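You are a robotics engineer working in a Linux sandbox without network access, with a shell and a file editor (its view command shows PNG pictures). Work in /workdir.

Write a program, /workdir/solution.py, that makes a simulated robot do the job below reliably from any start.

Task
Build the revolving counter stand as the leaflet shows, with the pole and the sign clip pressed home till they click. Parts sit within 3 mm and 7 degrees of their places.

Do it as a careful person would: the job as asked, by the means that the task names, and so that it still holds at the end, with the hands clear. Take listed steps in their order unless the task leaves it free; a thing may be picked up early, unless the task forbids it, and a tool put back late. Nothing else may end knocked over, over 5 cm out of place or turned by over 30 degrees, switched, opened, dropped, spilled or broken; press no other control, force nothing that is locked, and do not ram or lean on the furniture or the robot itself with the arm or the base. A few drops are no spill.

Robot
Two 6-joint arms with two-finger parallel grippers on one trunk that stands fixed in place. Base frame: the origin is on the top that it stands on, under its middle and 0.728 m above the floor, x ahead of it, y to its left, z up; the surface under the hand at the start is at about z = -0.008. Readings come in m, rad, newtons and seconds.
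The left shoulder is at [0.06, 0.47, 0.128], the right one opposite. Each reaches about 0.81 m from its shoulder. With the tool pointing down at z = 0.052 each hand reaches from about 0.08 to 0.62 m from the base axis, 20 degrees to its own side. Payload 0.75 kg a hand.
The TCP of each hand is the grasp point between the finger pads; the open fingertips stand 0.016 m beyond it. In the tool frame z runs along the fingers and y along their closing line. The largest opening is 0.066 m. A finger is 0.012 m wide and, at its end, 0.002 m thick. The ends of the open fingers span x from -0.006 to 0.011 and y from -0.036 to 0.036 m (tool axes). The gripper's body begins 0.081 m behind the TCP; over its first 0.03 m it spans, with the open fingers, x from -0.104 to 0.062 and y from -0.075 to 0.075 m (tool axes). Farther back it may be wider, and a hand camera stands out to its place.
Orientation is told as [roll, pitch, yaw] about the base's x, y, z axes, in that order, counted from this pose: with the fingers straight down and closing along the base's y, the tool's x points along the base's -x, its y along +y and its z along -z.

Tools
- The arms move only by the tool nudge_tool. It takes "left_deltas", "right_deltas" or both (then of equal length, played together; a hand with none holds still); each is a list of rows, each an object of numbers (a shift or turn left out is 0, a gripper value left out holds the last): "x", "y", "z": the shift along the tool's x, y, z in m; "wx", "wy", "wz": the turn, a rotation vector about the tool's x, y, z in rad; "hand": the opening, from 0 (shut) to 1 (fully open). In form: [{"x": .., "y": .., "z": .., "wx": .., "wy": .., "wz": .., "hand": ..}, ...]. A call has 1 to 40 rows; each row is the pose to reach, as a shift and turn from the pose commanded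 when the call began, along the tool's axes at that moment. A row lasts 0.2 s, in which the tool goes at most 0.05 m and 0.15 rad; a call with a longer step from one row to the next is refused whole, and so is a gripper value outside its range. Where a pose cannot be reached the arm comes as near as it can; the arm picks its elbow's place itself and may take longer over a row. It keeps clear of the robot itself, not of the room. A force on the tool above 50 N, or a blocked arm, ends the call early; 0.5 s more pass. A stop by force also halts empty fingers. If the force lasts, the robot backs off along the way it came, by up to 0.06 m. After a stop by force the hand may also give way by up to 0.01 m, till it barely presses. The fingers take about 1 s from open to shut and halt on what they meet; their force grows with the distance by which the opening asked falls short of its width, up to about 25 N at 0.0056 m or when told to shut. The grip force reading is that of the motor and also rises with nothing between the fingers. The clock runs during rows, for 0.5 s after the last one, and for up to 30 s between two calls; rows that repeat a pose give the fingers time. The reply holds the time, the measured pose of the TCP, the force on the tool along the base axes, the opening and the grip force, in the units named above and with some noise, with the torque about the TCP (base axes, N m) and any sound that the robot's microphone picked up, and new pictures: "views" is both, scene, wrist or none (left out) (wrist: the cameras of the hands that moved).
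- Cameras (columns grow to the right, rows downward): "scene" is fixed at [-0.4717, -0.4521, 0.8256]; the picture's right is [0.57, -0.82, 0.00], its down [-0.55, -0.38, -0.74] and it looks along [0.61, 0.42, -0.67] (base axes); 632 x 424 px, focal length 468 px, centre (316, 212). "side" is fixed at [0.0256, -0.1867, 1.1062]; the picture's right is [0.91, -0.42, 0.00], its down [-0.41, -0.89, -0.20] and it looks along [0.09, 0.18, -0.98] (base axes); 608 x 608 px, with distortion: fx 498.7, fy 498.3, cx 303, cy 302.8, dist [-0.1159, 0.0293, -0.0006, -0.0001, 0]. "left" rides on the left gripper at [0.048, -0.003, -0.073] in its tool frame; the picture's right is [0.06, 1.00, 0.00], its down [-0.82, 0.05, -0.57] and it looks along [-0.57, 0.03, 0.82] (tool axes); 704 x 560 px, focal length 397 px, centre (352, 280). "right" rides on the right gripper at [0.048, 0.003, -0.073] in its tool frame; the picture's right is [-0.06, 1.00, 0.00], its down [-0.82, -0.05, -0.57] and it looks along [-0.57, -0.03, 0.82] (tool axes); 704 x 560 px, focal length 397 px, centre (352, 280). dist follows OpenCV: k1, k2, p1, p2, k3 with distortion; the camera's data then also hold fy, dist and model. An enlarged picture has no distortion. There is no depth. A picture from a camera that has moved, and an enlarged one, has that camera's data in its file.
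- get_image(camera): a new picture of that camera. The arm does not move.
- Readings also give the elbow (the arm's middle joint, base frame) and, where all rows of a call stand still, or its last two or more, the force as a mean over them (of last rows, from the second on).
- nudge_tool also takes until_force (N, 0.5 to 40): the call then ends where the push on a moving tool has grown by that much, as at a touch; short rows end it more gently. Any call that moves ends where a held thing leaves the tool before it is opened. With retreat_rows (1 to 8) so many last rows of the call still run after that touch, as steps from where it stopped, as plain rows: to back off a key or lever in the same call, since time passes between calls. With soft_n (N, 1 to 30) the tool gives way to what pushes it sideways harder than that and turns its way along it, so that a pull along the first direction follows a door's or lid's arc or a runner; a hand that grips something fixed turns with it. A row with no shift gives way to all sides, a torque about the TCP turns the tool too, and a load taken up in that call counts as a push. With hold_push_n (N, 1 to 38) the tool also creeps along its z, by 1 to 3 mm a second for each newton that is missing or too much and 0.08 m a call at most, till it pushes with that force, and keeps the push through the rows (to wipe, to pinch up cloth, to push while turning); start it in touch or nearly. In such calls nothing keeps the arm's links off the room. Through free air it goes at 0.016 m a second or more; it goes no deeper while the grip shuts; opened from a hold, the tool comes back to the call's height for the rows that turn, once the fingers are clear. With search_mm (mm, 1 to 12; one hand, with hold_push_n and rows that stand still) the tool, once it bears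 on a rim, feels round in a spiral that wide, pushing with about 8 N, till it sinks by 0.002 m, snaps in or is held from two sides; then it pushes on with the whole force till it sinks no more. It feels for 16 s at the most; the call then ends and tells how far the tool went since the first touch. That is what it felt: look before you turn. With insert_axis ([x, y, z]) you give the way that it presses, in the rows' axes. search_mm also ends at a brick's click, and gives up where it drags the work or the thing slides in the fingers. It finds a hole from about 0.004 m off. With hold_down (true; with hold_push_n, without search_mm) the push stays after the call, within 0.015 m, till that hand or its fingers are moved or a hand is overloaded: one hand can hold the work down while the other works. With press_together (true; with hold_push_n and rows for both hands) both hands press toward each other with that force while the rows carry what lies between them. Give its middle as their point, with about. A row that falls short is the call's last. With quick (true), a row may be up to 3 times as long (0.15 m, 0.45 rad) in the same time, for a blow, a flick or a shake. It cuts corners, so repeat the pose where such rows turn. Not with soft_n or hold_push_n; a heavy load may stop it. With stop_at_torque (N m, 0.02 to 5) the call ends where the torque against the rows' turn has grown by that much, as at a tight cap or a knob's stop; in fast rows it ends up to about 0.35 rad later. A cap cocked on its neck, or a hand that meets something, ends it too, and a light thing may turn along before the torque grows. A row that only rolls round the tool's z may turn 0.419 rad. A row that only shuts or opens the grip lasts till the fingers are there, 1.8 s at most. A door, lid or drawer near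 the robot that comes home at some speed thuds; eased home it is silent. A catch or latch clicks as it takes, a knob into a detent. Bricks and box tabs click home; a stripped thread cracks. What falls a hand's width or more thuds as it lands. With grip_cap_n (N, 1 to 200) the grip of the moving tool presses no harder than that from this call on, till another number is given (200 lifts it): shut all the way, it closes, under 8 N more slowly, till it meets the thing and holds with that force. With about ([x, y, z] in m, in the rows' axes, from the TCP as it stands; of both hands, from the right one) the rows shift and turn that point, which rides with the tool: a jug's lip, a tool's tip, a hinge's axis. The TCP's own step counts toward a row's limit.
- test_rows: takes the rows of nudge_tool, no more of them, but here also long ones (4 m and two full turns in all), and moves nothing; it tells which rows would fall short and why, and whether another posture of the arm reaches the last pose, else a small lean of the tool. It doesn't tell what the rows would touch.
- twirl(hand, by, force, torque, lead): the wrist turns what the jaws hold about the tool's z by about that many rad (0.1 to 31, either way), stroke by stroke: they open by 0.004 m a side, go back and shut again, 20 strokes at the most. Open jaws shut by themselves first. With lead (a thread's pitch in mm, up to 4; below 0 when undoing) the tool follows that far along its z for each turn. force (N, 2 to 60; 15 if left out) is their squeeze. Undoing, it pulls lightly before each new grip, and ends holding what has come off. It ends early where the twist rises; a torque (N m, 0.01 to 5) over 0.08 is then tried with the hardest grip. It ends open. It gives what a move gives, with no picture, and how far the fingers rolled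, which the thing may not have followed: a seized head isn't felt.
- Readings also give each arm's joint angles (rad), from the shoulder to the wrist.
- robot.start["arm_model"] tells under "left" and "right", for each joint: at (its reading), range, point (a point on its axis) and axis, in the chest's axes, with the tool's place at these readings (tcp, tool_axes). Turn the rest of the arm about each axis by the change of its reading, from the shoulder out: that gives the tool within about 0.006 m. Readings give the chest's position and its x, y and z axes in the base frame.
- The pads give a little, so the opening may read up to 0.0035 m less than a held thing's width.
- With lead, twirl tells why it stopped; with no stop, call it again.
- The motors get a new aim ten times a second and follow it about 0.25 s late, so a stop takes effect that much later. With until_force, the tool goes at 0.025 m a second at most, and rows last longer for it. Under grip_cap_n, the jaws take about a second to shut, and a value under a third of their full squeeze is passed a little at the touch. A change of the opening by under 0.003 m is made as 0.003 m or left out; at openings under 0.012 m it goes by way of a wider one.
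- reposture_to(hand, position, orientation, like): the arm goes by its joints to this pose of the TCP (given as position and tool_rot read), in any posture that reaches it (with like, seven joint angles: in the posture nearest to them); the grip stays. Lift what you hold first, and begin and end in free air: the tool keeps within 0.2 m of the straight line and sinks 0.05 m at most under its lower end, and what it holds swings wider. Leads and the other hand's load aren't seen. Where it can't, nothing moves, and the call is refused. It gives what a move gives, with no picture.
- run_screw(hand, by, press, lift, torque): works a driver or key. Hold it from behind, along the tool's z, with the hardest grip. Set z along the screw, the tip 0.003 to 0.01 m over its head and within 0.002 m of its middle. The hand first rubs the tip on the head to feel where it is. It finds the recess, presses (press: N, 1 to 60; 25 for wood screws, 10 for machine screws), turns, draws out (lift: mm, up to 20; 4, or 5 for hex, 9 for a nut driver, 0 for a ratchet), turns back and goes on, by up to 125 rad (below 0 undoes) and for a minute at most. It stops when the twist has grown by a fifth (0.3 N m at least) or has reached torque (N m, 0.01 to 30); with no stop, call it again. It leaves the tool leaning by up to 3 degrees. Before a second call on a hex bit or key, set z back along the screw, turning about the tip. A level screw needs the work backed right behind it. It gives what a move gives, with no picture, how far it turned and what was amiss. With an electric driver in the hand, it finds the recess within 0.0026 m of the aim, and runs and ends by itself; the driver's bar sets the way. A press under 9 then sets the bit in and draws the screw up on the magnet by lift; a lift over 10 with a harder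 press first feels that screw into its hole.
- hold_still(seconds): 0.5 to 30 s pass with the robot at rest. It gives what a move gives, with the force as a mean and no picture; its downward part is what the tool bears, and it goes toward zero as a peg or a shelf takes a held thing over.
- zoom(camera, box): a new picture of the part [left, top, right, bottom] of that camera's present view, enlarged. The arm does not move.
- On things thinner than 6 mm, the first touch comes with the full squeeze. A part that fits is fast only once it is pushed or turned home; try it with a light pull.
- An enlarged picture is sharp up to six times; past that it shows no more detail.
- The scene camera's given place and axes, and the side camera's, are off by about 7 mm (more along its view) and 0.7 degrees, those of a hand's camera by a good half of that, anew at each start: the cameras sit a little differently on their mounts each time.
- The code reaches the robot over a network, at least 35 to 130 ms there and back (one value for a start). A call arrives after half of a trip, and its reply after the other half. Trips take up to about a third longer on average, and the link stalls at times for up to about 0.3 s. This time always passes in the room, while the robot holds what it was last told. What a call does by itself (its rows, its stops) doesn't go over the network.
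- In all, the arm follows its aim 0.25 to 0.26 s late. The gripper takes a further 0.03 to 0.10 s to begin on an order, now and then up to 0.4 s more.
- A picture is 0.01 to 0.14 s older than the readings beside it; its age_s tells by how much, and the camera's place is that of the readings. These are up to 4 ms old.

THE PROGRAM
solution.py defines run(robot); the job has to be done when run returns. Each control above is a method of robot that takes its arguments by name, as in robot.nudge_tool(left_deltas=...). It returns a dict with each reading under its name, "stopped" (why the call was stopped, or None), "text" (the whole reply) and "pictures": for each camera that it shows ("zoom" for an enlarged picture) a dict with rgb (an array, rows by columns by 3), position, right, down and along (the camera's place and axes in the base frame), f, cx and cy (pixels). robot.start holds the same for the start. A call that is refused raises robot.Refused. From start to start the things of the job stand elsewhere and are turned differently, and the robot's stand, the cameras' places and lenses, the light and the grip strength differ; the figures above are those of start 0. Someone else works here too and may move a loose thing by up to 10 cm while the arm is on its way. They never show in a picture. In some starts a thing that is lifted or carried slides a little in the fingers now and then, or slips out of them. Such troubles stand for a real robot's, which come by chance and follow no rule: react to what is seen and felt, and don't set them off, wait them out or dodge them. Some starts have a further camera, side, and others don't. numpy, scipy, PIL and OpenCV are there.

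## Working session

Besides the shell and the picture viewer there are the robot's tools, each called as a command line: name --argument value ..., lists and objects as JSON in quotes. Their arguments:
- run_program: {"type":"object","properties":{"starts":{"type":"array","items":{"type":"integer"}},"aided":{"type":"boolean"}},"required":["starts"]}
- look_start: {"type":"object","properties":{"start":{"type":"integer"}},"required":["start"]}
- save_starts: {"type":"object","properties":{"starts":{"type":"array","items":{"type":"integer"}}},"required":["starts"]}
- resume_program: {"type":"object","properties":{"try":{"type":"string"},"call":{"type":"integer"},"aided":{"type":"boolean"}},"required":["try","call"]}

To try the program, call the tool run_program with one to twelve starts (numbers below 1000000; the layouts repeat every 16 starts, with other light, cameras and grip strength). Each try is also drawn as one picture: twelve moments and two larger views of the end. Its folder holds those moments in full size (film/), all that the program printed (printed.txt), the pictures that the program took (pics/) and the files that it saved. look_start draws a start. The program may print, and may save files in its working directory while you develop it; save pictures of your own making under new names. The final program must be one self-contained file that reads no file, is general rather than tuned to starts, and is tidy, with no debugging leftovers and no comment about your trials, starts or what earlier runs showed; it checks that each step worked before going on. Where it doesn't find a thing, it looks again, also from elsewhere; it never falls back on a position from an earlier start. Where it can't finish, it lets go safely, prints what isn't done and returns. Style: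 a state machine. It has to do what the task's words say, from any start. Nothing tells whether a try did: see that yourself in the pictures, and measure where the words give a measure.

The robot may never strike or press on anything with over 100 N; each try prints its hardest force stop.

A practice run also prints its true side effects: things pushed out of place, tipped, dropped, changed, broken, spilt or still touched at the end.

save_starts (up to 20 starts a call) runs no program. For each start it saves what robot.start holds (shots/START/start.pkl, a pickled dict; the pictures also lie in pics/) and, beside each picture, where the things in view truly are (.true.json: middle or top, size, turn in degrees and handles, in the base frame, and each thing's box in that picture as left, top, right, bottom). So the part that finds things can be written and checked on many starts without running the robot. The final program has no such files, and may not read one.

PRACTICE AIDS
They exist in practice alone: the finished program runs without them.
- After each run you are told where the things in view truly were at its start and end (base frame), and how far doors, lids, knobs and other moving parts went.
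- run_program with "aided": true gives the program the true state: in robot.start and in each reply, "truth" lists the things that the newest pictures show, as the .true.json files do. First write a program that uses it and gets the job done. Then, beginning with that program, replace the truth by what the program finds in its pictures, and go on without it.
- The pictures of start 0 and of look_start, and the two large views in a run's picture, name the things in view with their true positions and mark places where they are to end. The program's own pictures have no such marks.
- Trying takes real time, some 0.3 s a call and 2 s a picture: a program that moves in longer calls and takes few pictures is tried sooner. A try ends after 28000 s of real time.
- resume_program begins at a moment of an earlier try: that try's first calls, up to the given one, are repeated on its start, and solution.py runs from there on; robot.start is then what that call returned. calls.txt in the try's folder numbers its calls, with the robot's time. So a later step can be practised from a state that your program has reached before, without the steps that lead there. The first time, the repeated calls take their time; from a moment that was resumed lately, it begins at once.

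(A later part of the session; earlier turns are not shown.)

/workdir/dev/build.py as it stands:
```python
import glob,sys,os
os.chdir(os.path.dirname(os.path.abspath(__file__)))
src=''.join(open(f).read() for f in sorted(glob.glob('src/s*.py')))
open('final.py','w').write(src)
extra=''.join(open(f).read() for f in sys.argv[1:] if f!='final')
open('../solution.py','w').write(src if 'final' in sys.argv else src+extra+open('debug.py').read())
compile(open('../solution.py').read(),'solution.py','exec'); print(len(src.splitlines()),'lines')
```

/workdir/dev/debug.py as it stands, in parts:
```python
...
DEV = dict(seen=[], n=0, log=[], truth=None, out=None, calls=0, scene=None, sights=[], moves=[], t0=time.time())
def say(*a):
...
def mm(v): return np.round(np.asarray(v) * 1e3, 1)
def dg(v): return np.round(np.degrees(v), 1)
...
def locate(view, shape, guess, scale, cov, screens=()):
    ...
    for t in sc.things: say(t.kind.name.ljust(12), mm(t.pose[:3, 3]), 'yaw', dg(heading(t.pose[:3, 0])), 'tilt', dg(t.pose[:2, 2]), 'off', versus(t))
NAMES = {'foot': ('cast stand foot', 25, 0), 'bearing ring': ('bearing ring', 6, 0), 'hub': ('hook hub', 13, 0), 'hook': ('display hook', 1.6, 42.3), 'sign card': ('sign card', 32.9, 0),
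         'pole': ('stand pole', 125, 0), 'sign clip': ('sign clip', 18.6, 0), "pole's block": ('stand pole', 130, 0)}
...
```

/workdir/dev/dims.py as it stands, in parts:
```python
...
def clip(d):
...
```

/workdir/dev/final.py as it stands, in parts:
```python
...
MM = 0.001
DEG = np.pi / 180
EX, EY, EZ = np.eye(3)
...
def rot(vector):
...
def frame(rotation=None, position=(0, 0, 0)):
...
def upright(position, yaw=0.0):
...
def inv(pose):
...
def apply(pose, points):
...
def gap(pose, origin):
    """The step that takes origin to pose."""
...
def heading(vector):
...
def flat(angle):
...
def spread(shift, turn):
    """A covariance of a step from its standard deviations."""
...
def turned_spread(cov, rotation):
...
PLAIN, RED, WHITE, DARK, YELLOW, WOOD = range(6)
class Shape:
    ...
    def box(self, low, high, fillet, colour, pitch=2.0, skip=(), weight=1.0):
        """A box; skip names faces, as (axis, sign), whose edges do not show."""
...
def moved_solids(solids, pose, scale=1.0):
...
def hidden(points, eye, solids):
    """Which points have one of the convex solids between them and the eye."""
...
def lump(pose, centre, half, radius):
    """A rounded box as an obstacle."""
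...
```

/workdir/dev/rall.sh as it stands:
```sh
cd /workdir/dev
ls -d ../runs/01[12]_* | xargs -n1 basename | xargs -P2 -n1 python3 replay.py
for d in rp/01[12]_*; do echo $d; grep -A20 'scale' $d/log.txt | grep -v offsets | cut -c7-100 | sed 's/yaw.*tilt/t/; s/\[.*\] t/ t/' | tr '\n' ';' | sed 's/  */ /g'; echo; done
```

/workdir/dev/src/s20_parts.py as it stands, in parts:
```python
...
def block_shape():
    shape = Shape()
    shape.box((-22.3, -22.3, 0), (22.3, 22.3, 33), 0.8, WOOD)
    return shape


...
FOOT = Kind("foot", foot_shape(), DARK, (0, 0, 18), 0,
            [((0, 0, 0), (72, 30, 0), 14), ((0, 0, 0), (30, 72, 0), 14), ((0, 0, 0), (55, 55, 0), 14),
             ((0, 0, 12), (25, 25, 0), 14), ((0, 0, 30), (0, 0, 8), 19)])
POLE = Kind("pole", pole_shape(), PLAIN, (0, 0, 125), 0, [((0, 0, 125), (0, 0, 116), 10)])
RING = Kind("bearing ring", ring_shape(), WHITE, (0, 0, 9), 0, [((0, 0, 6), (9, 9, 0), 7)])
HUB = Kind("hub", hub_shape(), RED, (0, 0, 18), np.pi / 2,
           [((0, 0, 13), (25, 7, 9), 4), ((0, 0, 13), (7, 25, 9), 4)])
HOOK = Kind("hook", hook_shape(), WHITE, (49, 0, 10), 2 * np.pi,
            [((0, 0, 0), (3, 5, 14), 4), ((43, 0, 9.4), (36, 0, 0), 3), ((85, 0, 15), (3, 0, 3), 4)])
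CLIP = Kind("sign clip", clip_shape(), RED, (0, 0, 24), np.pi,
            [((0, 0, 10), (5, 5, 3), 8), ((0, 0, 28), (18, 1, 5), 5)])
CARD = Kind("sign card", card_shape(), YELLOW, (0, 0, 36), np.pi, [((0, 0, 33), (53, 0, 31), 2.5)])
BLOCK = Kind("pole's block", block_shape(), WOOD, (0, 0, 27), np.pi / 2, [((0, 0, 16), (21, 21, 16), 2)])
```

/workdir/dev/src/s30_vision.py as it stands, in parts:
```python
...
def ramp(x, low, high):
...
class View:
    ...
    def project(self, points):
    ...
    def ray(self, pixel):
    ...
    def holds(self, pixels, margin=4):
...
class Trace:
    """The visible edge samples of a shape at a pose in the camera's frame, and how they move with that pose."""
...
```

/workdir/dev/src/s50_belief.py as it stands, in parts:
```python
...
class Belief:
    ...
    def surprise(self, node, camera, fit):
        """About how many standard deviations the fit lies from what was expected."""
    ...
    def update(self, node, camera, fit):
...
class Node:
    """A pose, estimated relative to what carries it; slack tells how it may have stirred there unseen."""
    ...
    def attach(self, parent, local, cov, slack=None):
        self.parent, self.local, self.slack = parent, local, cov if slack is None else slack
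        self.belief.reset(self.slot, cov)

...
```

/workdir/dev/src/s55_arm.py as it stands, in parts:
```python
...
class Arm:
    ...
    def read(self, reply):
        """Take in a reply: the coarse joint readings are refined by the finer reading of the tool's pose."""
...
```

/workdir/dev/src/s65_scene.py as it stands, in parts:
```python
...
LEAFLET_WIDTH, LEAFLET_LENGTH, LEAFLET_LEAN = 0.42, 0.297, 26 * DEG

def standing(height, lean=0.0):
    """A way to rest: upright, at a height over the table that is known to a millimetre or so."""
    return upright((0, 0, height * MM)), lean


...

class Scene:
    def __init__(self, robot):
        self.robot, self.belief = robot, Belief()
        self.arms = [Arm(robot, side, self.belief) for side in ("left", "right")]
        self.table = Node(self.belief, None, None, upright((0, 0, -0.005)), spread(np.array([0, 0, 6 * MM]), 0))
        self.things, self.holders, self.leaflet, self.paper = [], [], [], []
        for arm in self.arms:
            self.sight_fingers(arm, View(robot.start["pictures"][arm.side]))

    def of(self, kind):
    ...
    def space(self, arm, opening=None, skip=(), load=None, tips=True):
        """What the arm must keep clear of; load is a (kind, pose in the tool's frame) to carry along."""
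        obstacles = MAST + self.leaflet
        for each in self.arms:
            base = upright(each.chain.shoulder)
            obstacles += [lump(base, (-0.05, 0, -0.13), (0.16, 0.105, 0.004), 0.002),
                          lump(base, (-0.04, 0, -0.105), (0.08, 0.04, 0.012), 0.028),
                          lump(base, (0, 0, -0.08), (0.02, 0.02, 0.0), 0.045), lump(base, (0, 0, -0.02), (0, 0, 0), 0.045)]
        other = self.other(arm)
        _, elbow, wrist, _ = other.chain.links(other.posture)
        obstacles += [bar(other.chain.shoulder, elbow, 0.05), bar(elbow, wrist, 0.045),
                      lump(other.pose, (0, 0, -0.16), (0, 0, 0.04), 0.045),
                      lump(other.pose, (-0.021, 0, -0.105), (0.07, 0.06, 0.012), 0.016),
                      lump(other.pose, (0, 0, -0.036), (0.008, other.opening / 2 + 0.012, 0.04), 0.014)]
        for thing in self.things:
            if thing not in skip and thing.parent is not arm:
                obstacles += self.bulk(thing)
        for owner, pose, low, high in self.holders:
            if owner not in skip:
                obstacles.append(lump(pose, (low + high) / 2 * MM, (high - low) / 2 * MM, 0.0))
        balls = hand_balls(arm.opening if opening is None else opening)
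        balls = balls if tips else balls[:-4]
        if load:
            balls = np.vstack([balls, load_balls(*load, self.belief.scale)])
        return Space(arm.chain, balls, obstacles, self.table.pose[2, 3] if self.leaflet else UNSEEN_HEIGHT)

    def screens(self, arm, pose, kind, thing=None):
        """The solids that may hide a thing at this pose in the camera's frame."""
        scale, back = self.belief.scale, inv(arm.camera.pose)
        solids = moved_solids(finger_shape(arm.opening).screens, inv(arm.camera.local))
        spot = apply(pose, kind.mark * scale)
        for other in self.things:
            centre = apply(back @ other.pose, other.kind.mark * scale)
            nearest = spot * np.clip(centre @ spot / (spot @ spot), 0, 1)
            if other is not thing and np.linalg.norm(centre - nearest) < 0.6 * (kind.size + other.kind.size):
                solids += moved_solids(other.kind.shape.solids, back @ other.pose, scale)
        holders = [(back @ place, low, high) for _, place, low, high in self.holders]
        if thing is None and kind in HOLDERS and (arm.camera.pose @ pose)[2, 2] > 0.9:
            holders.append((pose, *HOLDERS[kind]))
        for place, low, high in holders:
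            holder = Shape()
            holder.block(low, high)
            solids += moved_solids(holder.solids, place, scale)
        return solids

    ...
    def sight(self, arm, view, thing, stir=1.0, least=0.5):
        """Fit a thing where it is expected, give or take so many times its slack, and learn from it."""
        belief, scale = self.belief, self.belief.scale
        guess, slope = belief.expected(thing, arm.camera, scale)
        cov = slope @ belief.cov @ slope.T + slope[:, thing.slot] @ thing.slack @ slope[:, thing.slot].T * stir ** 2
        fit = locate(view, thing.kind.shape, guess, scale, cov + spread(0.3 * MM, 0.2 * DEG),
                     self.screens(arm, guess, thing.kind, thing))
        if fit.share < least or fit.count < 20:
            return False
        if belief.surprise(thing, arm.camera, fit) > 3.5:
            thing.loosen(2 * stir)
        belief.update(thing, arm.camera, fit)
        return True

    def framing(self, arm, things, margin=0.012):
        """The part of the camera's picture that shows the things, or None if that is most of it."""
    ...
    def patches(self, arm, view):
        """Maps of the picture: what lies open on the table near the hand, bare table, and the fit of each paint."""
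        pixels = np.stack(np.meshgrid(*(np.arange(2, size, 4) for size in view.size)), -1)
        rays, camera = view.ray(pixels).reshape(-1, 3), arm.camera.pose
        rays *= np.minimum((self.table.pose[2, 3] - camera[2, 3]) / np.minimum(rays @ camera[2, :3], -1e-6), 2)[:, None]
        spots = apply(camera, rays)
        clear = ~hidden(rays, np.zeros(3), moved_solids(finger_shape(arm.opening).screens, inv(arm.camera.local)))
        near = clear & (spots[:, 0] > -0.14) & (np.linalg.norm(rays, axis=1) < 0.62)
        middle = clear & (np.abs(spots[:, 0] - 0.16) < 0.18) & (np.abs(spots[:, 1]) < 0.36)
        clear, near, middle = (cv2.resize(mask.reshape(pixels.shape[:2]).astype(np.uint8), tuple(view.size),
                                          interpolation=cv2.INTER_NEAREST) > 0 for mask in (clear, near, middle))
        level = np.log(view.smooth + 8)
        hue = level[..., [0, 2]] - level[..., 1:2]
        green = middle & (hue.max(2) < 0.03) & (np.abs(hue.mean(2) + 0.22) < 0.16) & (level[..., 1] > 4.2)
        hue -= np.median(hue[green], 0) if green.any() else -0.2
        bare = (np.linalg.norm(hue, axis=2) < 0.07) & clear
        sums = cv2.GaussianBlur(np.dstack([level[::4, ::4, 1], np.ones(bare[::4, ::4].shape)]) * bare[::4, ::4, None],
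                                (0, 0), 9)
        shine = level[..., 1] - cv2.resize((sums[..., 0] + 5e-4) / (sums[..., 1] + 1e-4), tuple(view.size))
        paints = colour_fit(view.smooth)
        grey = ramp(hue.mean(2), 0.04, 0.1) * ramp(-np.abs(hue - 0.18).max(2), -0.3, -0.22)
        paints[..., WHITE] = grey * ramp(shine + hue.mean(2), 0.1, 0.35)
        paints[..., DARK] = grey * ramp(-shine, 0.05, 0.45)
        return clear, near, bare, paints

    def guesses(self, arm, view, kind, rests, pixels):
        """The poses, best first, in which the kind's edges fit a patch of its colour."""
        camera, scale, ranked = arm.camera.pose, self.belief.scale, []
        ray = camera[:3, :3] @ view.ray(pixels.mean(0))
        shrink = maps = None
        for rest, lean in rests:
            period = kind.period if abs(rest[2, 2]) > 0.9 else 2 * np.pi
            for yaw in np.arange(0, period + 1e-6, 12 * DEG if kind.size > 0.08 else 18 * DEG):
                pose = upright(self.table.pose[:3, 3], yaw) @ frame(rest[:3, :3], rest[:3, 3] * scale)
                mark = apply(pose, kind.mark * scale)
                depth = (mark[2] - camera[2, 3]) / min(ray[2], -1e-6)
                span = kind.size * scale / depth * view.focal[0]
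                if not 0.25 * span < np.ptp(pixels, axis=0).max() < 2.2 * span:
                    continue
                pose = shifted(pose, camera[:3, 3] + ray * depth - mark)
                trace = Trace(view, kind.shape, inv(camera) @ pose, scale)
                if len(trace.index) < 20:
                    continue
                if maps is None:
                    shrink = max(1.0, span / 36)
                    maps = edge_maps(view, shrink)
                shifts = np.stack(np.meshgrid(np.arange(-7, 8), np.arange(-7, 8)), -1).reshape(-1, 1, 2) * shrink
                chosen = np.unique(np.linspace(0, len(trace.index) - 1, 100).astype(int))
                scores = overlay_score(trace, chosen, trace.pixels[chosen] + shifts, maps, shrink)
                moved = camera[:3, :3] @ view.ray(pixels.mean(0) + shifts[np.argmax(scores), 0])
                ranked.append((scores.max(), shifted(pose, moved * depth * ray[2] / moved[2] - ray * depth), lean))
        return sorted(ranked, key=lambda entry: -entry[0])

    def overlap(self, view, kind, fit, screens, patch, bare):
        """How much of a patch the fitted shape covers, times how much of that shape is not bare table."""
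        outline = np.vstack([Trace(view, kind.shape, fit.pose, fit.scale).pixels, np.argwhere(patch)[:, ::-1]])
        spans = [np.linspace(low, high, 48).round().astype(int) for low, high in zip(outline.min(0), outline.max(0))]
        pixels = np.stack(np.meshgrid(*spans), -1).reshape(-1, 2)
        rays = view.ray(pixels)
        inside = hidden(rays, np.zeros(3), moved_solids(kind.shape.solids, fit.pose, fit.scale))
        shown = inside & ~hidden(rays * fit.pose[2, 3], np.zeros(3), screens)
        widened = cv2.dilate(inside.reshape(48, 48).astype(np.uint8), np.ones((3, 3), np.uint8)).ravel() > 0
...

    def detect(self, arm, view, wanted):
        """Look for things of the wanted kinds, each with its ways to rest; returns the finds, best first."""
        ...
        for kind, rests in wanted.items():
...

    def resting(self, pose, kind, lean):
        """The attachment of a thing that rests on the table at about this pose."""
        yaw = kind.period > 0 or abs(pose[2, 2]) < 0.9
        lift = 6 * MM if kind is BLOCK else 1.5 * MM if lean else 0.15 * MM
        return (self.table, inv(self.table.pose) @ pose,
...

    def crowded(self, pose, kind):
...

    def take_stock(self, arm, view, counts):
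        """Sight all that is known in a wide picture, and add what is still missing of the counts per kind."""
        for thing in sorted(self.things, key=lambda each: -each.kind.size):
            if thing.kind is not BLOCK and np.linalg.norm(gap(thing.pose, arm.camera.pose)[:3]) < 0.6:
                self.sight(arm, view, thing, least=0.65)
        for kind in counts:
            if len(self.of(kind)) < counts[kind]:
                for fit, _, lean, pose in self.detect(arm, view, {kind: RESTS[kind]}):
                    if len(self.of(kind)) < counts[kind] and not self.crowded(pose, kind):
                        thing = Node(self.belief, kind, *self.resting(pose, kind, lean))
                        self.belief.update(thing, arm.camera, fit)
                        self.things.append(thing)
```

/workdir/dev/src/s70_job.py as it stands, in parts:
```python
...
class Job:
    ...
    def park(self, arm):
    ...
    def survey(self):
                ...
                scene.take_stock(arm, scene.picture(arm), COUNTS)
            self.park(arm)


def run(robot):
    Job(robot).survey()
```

View /workdir/dev/m.png

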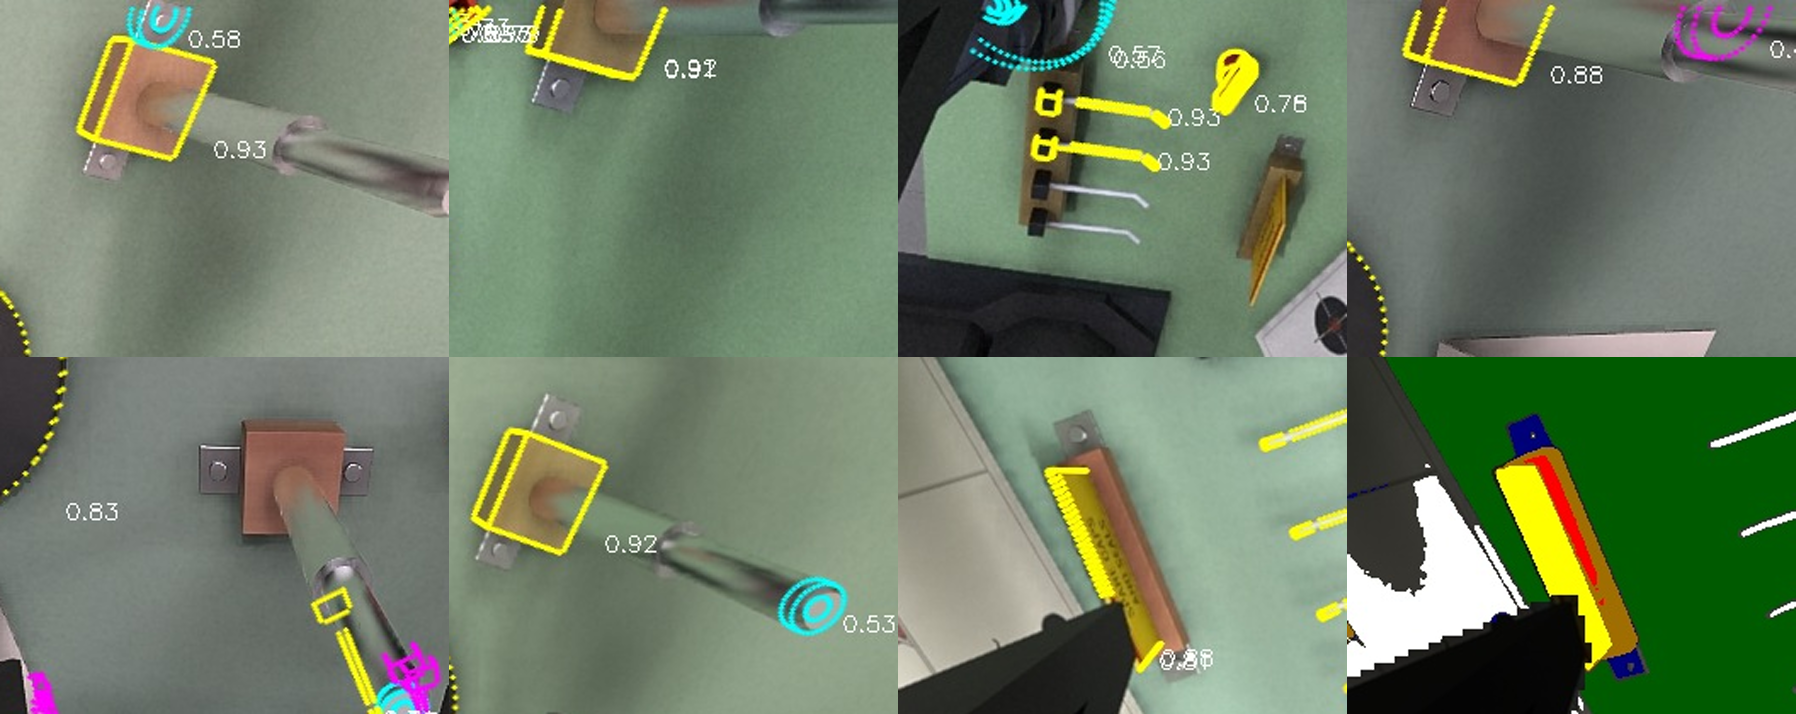

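```bash
cd /workdir/dev; python3 - <<'E'
s=open('src/s20_parts.py').read()
s=s.replace("shape.box((-22.3, -22.3, 0), (22.3, 22.3, 33), 0.8, WOOD)","shape.box((-24, -24, 0), (24, 24, 35), 0.8, WOOD)")
s=s.replace("[((0, 0, 16), (21, 21, 16), 2)])","[((0, 0, 17), (23, 23, 17), 2)])")
open('src/s20_parts.py','w').write(s)
s=open('src/s65_scene.py').read()
a=s.index('def standing'); b=s.index('class Scene')
s=s[:a]+'''def rest(height, lean=0.0, wobble=0.0):
    """A way to rest: the pose over the table, and how far the lean may differ from that."""
    return frame(rot(EY * lean), EZ * height * MM), wobble


RESTS = {FOOT: [rest(0)], BLOCK: [rest(0)], RING: [rest(0)], HUB: [rest(0)], CLIP: [rest(0)],
         HOOK: [rest(25, 3 * DEG, 1 * DEG)], CARD: [rest(5, 0, 2.5 * DEG)]}
HOLDERS = {HOOK: ((-19, -24, -25), (19, 24, -0.5)), CARD: ((-64, -14, -5), (64, 14, 12))}


'''+s[b:]
s=s.replace("self.things, self.holders, self.leaflet, self.paper = [], [], [], []","self.things, self.holders, self.leaflet, self.paper = [], {}, [], []")
s=s.replace('''        for owner, pose, low, high in self.holders:
            if owner not in skip:
                obstacles.append(lump(pose, (low + high) / 2 * MM, (high - low) / 2 * MM, 0.0))
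''','''        for owner, pose in self.holders.items():
            if owner not in skip:
                low, high = np.array(HOLDERS[owner.kind]) * MM * self.belief.scale
                obstacles.append(lump(pose, (low + high) / 2, (high - low) / 2, 0.0))
''')
s=s.replace("holders = [(back @ place, low, high) for _, place, low, high in self.holders]","holders = [(back @ place, *HOLDERS[owner.kind]) for owner, place in self.holders.items()]")
s=s.replace('''        belief.update(thing, arm.camera, fit)
        return True

    def framing''','''        self.learn(arm, thing, fit)
        return True

    def learn(self, arm, thing, fit):
        self.belief.update(thing, arm.camera, fit)
        for owner in self.things:
            if owner.home and owner.kind in HOLDERS:
                self.holders[owner] = upright(owner.pose[:3, 3], heading(owner.pose[:3, 0]))

    def framing''')
s=s.replace("for rest, lean in rests:\n            period = kind.period if abs(rest[2, 2]) > 0.9","for lie, lean in rests:\n            period = kind.period if abs(lie[2, 2]) > 0.9").replace("frame(rest[:3, :3], rest[:3, 3] * scale)","frame(lie[:3, :3], lie[:3, 3] * scale)")
a=s.index('    def overlap'); b=s.index('    def detect')
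s=s[:a]+'''    def overlap(self, view, kind, fit, patch, bare):
        """How much of a patch the fitted shape spans, times how little bare table shows where the shape should be."""
        outline = Trace(view, kind.shape, fit.pose, fit.scale).pixels
        hull = cv2.convexHull(outline.round().astype(np.int32))
        span = cv2.polylines(cv2.fillConvexPoly(np.zeros(patch.shape, np.uint8), hull, 1), [hull], True, 1, 5) > 0
        pixels = np.argwhere(span)[::1 + span.sum() // 2000, ::-1]
        inside = pixels[hidden(view.ray(pixels), np.zeros(3), moved_solids(kind.shape.solids, fit.pose, fit.scale))]
        return span[patch].mean() * (1 - bare[inside[:, 1], inside[:, 0]].sum() / (len(inside) + 1))

'''+s[b:]
a=s.index('    def detect'); b=s.index('    def resting')
s=s[:a]+'''    def detect(self, arm, view, maps, kind, rests):
        """Look for things of a kind that rest in one of the given ways; returns (fit, pose, wobble), best first."""
        camera, found = arm.camera.pose, []
        clear, near, bare, paints = maps
        for strictness in (0.3, 0.7):
            mask = np.uint8((paints[..., kind.paint] > strictness) & clear)
            _, labels, stats, _ = cv2.connectedComponentsWithStats(mask)
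            for label in 1 + np.flatnonzero(stats[1:, 4] > 60):
                patch = labels == label
                if near[patch].mean() < 0.9 or any(entry[1][patch].mean() > 0.5 for entry in found):
                    continue
                for score, pose, wobble in self.guesses(arm, view, kind, rests, np.argwhere(patch)[:, ::-1])[:2]:
                    if score < 0.25 or self.crowded(pose, kind):
                        continue
                    guess = inv(camera) @ pose
                    cov = turned_spread(spread(0.04 * kind.size, np.array([3, 3, 6]) * DEG), camera[:3, :3].T)
                    cov[:3, :3] += np.outer(guess[:3, 3], guess[:3, 3]) * (self.belief.cov[0, 0] + 0.02 ** 2)
                    fit = locate(view, kind.shape, guess, self.belief.scale, cov, self.screens(arm, guess, kind))
                    if fit.share > 0.7 and fit.count > (0.45 if kind in HOLDERS else 0.75) * fit.unhidden:
                        merit = fit.share * self.overlap(view, kind, fit, patch, bare)
                        if merit > 0.55:
                            found.append((merit, patch, fit, pose, wobble))
        return [entry[2:] for entry in sorted(found, key=lambda entry: -entry[0])]

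'''+s[b:]
s=s.replace("lift = 6 * MM if kind is BLOCK else 1.5 * MM if lean else 0.15 * MM","lift = 3 * MM if kind is BLOCK else 1.5 * MM if lean else 0.15 * MM")
a=s.index('    def take_stock')
s=s[:a]+'''    def take_stock(self, arm, view, counts):
        """Sight all that is known in a wide picture, and add what is still missing of the counts per kind."""
        for thing in sorted(self.things, key=lambda each: -each.kind.size):
            if thing.kind is not POLE and np.linalg.norm(gap(thing.pose, arm.camera.pose)[:3]) < 0.58:
                self.sight(arm, view, thing, least=0.65)
        maps = self.patches(arm, view)
        for kind, count in counts.items():
            for fit, pose, wobble in self.detect(arm, view, maps, kind, RESTS[kind]) if len(self.of(kind)) < count else []:
                if len(self.of(kind)) < count and not self.crowded(pose, kind):
                    thing = Node(self.belief, kind, *self.resting(pose, kind, wobble))
                    if self.belief.surprise(thing, arm.camera, fit) < 4.5:
                        thing.home = True
                        self.things.append(thing)
                        self.learn(arm, thing, fit)
        clear, _, bare, paints = maps
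        self.paper.append((view, inv(arm.camera.pose), clear * (paints[..., PLAIN] - bare)))

    def place_leaflet(self):
        """Find the leaning board of the leaflet: paper just inside its edges, bare table just outside."""
        along, up = np.linspace(-0.47, 0.47, 16), np.linspace(0.05, 0.6, 6)
        rim = np.array([(u, 0, 0, 1) for u in along] + [(s / 2, v, -s, 0) for s in (-1, 1) for v in up])
        random = np.random.default_rng(3)
        tries = random.uniform([0.2, -0.55, -0.7, 1], [0.6, 0.2, 0.7, 1], (12000, 4))
        for band in (0.025, 0.018, 0.012, 0.008, 0.005):
            scores = np.zeros(len(tries))
            for side in (1, -1):
                across = rim[:, 0] * LEAFLET_WIDTH * tries[:, 3:] + side * band * rim[:, 2]
                rise = rim[:, 1] * LEAFLET_LENGTH + side * band * rim[:, 3]
                back = np.where(rise > 0, rise * np.sin(LEAFLET_LEAN), rise)
                cos, sin = np.cos(tries[:, 2:3]), np.sin(tries[:, 2:3])
                height = self.table.pose[2, 3] + np.maximum(rise, 0) * np.cos(LEAFLET_LEAN)
                points = np.stack(np.broadcast_arrays(tries[:, :1] + back * cos - across * sin,
                                                      tries[:, 1:2] + back * sin + across * cos, height), -1)
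                for view, camera, paper in self.paper:
                    pixels = view.project(apply(camera, points))
                    columns, rows = np.moveaxis(np.clip(pixels, 0, view.size - 1).astype(int), -1, 0)
                    scores += side * np.sum(paper[rows, columns] * view.holds(pixels), 1)
            best = tries[np.argsort(-scores)[:40]]
            tries = np.repeat(best, 60, 0) + random.standard_normal((2400, 4)) * band * [0.5, 1, 3, 2]
            tries[:, 3] = np.clip(tries[:, 3], 0.9, 1.1)
        x, y, yaw, size = best[:10].mean(0)
        board = upright((x, y, self.table.pose[2, 3]), yaw) @ frame(rot(EY * LEAFLET_LEAN))
        half = np.array([0.1, LEAFLET_WIDTH * size / 2 + 0.01, LEAFLET_LENGTH * size / 2 + 0.005])
        self.leaflet = [lump(board, half * [1, 0, 1], half, 0.004)]
'''
s=s.replace('''        paints[..., DARK] = grey * ramp(-shine, 0.05, 0.45)
''','''        paints[..., DARK] = grey * ramp(-shine, 0.05, 0.45)
        paints[..., PLAIN] = grey * ramp(shine, -0.5, -0.2)
''')
open('src/s65_scene.py','w').write(s)
s=open('src/s50_belief.py').read()
s=s.replace('''        self.parent, self.local, self.slack = parent, local, cov if slack is None else slack
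''','''        self.parent, self.local, self.slack, self.home = parent, local, cov if slack is None else slack, False
''')
open('src/s50_belief.py','w').write(s)
s=open('src/s70_job.py').read()
s=s.replace('''            self.park(arm)

''','''            self.park(arm)
        scene.place_leaflet()

''')
open('src/s70_job.py','w').write(s)
s=open('debug.py').read()
s=s.replace("NAMES = {","""    for ax, c, h, r in sc.leaflet:
        foot = c - ax @ (h * [1, 0, 1]); e = [e for e in DEV['seen'] if e['name'] == 'leaflet']
        if e:
            e = e[0]; n = flat(e['yaw'] * DEG + np.pi / 2); t = e['centre'] - n * e['size'][1] / 2
            say('leaflet off', mm([(foot - t) @ n, (foot - t) @ np.cross(EZ, n)]), 'dyaw', dg(heading(ax[:, 0]) - heading(n)), 'dwidth', mm(2 * h[1] - 0.02 - e['size'][0]))
NAMES = {""")
open('debug.py','w').write(s)
E
python3 build.py; time bash rall.sh
```

```text
1374 lines
rp/011_start0
scale 0.9328 +- 0.0039 table -9.2;foot t [-0. 0.1] off [ 1.4 2.9 -1.8];pole's block t [-0.1 0. ] off [-0.4 3.4 -2.3];bearing ring t [0. 0.] off [ 0.3 0.9 -1.6];hook t [ 2.6 -0.1] off [ 3. 2.6 -1.7];sign clip t [0. 0.] off [ 4.3 2.2 -1.9];hub t [ 0. -0.] off [-1.2 1.4 -2. ];hook t [3.8 0. ] off [ 3.1 2.3 -3. ];hook t [ 2.5 -0.1] off [ 3.2 1.9 -1. ];sign card t [-18.8 -6.5] off [13.5 5.2 -3.2];hook t [0.8 3. ] off [332.6 -69.6 -2.4];leaflet off [ 6.3 29. ] dyaw 0.5 dwidth -64.3;real 28 s, cpu 28 s;
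rp/011_start2
scale 1.0247 +- 0.0037 table -10.2;foot t [0.1 0.1] off [ 3.9 -0. -2.5];pole's block t [-0.1 0. ] off [ 4.5 -1.1 -3.4];bearing ring t [-0. 0.] off [ 4.7 0.5 -3. ];hook t [2.5 0.3] off [ 1.9 -0.3 -3.5];sign clip t [-0.1 0.1] off [ 4.3 -1. -3.3];hook t [2.8 0.4] off [ 1.3 -0.7 -4.2];hub t [ 0. -0.] off [ 6.8 1.5 -2.9];sign card t [-3.4 0.6] off [ 5.5 -3.5 -2.8];hook t [2.1 0.6] off [ 1.4 -2.3 -3.8];hook t [4.3 0.3] off [ 0.3 -3.2 -4.9];leaflet off [11.7 20.4] dyaw 0.4 dwidth -42.3;real 29 s, cpu 29 s;
rp/012_start17
scale 0.9720 +- 0.0039 table -12.9;foot t [0.1 0.1] off [-1.2 5.6 -4.5];pole's block t [-0. 0.] off [-2.3 6.3 -3.7];bearing ring t [0. 0.] off [-2.4 4.9 -4.1];hook t [2.2 0.1] off [-0.7 5.8 -5.2];sign clip t [-0. 0.] off [-0.3 5.5 -5. ];hub t [0. 0.] off [-3.3 5.1 -4.3];hook t [2.1 0.2] off [ 0.4 4.4 -4.7];hook t [2.1 0.5] off [ 0.4 3.7 -4.3];sign card t [-0.6 2.3] off [ 2.5 5.5 -3.4];hook t [1.6 0.9] off [ 0.6 3.2 -4.5];leaflet off [-1. 23.6] dyaw -0.0 dwidth -39.3;real 23 s, cpu 23 s;
rp/012_start19
scale 0.9885 +- 0.0038 table -9.3;foot t [0.1 0.1] off [-5. 1.7 0.5];hook t [ 2.4 -0.2] off [-3.5 2.5 -2.2];hook t [2.6 0.1] off [-3.2 2.8 -1.6];sign clip t [-0.1 0. ] off [-2. 2.3 0. ];pole's block t [-0.1 -0. ] off [-7.3 1.9 -1.3];bearing ring t [ 0. -0.] off [-4.8 0.8 0.7];hub t [-0. -0.] off [-5.9 1.6 0.6];hook t [ 2.7 -0.3] off [-2.5 1.7 -1.8];sign card t [-4.6 0.9] off [-0.3 1.6 4.8];hook t [2.3 0.2] off [-2.7 0.6 -0.9];leaflet off [2.3 2.7] dyaw 0.5 dwidth -4.7;real 29 s, cpu 30 s;
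rp/012_start21
scale 0.9262 +- 0.0039 table -5.7;foot t [-0. 0.1] off [-2.9 0.6 -2.5];pole's block t [-0.1 0. ] off [-2.6 0.6 -1.5];hook t [ 2.5 -0.6] off [-4.2 3.6 -2. ];sign clip t [-0. 0.] off [-3.8 0.8 -2.5];bearing ring t [0. 0.] off [-0.4 1.1 -2.1];hub t [0. 0.] off [ 0.9 1.1 -2.6];hook t [ 1.9 -0.3] off [-5.2 2.7 -2.4];hook t [2. 0.3] off [-5.7 2.3 -1.4];sign card t [-17.1 -6.7] off [ 2.9 4. -3.4];hook t [2.5 0.4] off [-6.5 2. -2.2];leaflet off [-0. -0.2] dyaw -0.4 dwidth -13.2;real 30 s, cpu 30 s;
rp/012_start23
scale 0.9428 +- 0.0039 table -11.0;foot t [0.1 0.1] off [-1.4 3.7 -3.3];pole's block t [-0.1 0. ] off [-2.6 3.9 -2.7];bearing ring t [0. 0.] off [-3.2 2.6 -2.4];sign clip t [-0.1 0. ] off [-0.2 3.8 -2.6];hub t [ 0. -0.] off [-1.9 3.2 -2.7];hook t [ 1.8 -0.3] off [-1.5 4. -3.6];sign card t [-4.5 -1. ] off [ 3.3 3.7 -0.2];hook t [ 1.7 -0.3] off [-1.2 3.9 -2.9];hook t [2. 0.4] off [-1.1 2.2 -3. ];hook t [-1.2 2.6] off [226.6 -34.5 -3.1];leaflet off [10.6 11. ] dyaw 1.3 dwidth -16.0;real 29 s, cpu 29 s;
rp/012_start25
scale 1.0581 +- 0.0036 table -2.7;foot t [-0. 0.1] off [ 3.7 5.1 -2.2];hook t [ 2.1 -0. ] off [ 3.8 6.1 -3.3];sign clip t [-0. 0.] off [ 4.8 5. -2.1];pole's block t [-0. -0.] off [ 3.4 4.3 -3.4];hub t [-0. -0.1] off [ 3.5 3.9 -1.9];bearing ring t [ 0. -0.] off [ 3.4 4.4 -1.3];hook t [ 4.3 -0.5] off [ 3.8 4.5 -3.4];hook t [ 3.9 -0.2] off [ 3.8 5.4 -3.3];sign card t [-2.8 1.3] off [5.9 4.4 0.1];hook t [3.9 0.7] off [ 4.3 4.2 -2.8];leaflet off [7.6 4.8] dyaw 0.1 dwidth -18.5;real 27 s, cpu 28 s;
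rp/012_start28
scale 0.9633 +- 0.0037 table -4.1;foot t [0.1 0. ] off [-4.5 2.8 -3. ];pole's block t [-0.1 0. ] off [-5.3 0.3 -4.2];bearing ring t [0. 0.] off [-3.7 1.7 -2.4];hub t [-0. 0.] off [-3.2 1.2 -2.6];hook t [ 2.4 -0.4] off [-4.7 5.2 -4.4];sign clip t [0. 0.] off [-3.2 3.8 -2.3];hook t [ 1.6 -0.2] off [-5.1 4.8 -3.1];sign card t [ 4. -0.] off [-2.4 4.4 -1.3];hook t [1.4 0.3] off [-5. 4.5 -2.8];hook t [ 2.8 -0.3] off [-4.8 3.1 -4.3];leaflet off [-6.4 -0.1] dyaw -1.0 dwidth -9.9;real 21 s, cpu 21 s;
rp/012_start31
scale 1.0325 +- 0.0040 table -9.4;foot t [0.1 0.1] off [-0.1 -1.8 -4.5];pole's block t [-0.1 0. ] off [-1.8 -0.7 -2.7];bearing ring t [0. 0.] off [-0.4 -3.1 -4.3];hub t [0. 0.] off [-0.6 -2.3 -5. ];sign clip t [-0. 0.1] off [ 1.6 -1.3 -4.4];hook t [3.3 0.5] off [-0.2 -1.8 -6. ];hook t [2.7 0.2] off [-0.4 -0.1 -7. ];sign card t [-19.8 -4. ] off [12.1 0.4 -7. ];hook t [1.5 0.8] off [-0.2 -3.2 -5.6];hook t [5.4 0.4] off [-0.8 -2.2 -8.5];leaflet off [0.4 3.7] dyaw -0.1 dwidth -12.7;real 20 s, cpu 36 s;
real	2m11.043s
user	4m4.035s
sys	0m11.142s
```

```bash
cd /workdir/dev/rp; grep -h "hook\|card" 011_start0/log.txt | cut -c1-150 | grep -v "NOT SEEN" | head -50; grep -h "cand.*hook" 012_start23/log.txt | cut -c1-100
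```

```text
[  7]    v003 candidate hook share 0.94 overlap 1.00 px [253. 347.]
[  7]    v003 candidate hook share 0.94 overlap 1.00 px [253. 347.]
[  7]    v003 l hook         share 0.94 n 113 surprise 0.8 moved [-4.4 -1.7  3.4] [ 0.5 -0.  -1. ] at [  58.8 -145.5   15.2] s 0.9356
[  9]    v004 l hook         share 0.92 n  52 surprise 0.4 moved [-0.  -0.2 -0. ] [ 0.1  0.  -0.1] at [  48.5 -141.6   16.8] s 0.9273
[ 18]    v008 r hook         share 0.91 n 116 surprise 1.5 moved [-3.8  7.5  2.1] [ 0.8 -0.7  0.8] at [  41.2 -153.7    8.7] s 0.9453
[ 18]    v008 candidate hook share 0.91 overlap 0.55 px [403.  -6.]
[ 18]    v008 candidate hook share 0.88 overlap 0.69 px [409.  56.]
[ 18]    v008 candidate hook share 0.88 overlap 0.69 px [409.  56.]
[ 18]    v008 candidate hook share 0.90 overlap 0.93 px [403.  -6.]
[ 18]    v008 candidate hook share 0.90 overlap 0.93 px [403.  -6.]
[ 18]    v008 r hook         share 0.90 n  58 surprise 0.7 moved [-2.2  0.8  1.6] [-0.2  0.2  1.5] at [  37.1 -246.6    9. ] s 0.9459
[ 18]    v008 r hook         share 0.88 n 103 surprise 0.5 moved [-0.5 -0.3  0.9] [-0.3  0.2  1.6] at [  39.3 -200.3    9.4] s 0.9462
[ 18]    v008 candidate sign card share 0.97 overlap 0.96 px [167.  14.]
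[ 18]    v008 candidate sign card share 0.84 overlap 0.53 px [157.  23.]
[ 18]    v008 r sign card    share 0.97 n 103 surprise 2.1 moved [ -0.2 -14.   -1. ] [ 5.3  0.8 -4.2] at [ 244.8 -271.1   -9.3] s 0.9460
[ 22]    v010 r sign card    share 0.96 n  94 surprise 1.9 moved [-2.7  1.7 -0.4] [ 0.8 -4.2  0. ] at [ 256.3 -260.9   -7.5] s 0.9389
[ 22]    v010 candidate hook share 0.72 overlap 0.84 px [222. 249.]
[ 22]    v010 candidate hook share 0.72 overlap 0.90 px [221. 249.]
[ 22]    v010 r hook         share 0.72 n  70 surprise 0.3 moved [ 0.3 -2.   0. ] [ 0.1 -0.1 -2.4] at [ 404.6 -399.8   10.9] s 0.9389
[ 24]    v011 r sign card    share 0.89 n  41 surprise 1.9 moved [-1.1  1.2 -0.5] [ 0.4 -0.9 -0.1] at [ 256.1 -259.6   -6.6] s 0.9381
[ 24]    v011 r hook         share 0.90 n 129 surprise 2.2 moved [ 0.1  0.7 -2.6] [ 0.1  0.2 -0. ] at [  49.4 -146.4   13.6] s 0.9344
[ 24]    v011 r hook         share 0.94 n 110 surprise 0.8 moved [ 0.2 -0.1  0.5] [-0.1 -0.6 -0.1] at [  46.9 -238.4   12.6] s 0.9353
[ 24]    v011 r hook         share 0.91 n 124 surprise 1.7 moved [ 0.   0.2 -1.1] [0.8 0.9 0. ] at [  48.4 -191.8   14.2] s 0.9337
[ 26]    v012 r sign card    share 0.97 n 118 surprise 5.3 moved [-7.4 -9.1 -2.6] [ 8.2 -9.8 -0.5] at [ 267.7 -251.4   -4.4] s 0.9342
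[ 26]    v012 r hook         share 0.93 n 122 surprise 0.9 moved [-0.4 -0.4 -0. ] [-0.1 -0.1 -0. ] at [  50.4 -146.1   14.3] s 0.9334
[ 26]    v012 r hook         share 0.92 n 110 surprise 1.2 moved [-0.1 -0.7 -0.7] [ 0.1  0.  -0. ] at [  48.7 -237.4   14. ] s 0.9330
[ 26]    v012 r hook         share 0.92 n 131 surprise 0.6 moved [-0.1 -0.1  0. ] [-0.3  0.  -0.1] at [  49.9 -191.7   15.1] s 0.9327
[ 27] hook         [  50.5 -146.    14.6] yaw -0.7 tilt [ 2.6 -0.1] off [ 3.   2.6 -1.7]
[ 27] hook         [  48.7 -237.4   14.2] yaw -0.5 tilt [3.8 0. ] off [ 3.1  2.3 -3. ]
[ 27] hook         [  49.7 -191.7   15.2] yaw -0.6 tilt [ 2.5 -0.1] off [ 3.2  1.9 -1. ]
[ 27] sign card    [ 267.6 -251.3   -4. ] yaw 92.1 tilt [-18.8  -6.5] off [13.5  5.2 -3.2]
[ 27] hook         [ 406.2 -392.7   14.3] yaw 74.7 tilt [0.8 3. ] off [332.6 -69.6  -2.4]
[ 18]    v008 candidate hook share 0.89 overlap 1.00 px [443.  97.]
[ 18]    v008 candidate hook share 0.89 overlap 1.00 px [443.  97.]
[ 18]    v008 candidate hook share 0.74 overlap 0.23 px [27. 66.]
[ 22]    v010 candidate hook share 0.72 overlap 0.36 px [242. 253.]
[ 24]    v011 candidate hook share 0.80 overlap 0.94 px [306. -56.]
[ 24]    v011 candidate hook share 0.93 overlap 1.00 px [532. 184.]
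[ 24]    v011 candidate hook share 0.93 overlap 1.00 px [532. 184.]
[ 24]    v011 candidate hook share 0.95 overlap 1.00 px [452. 230.]
```

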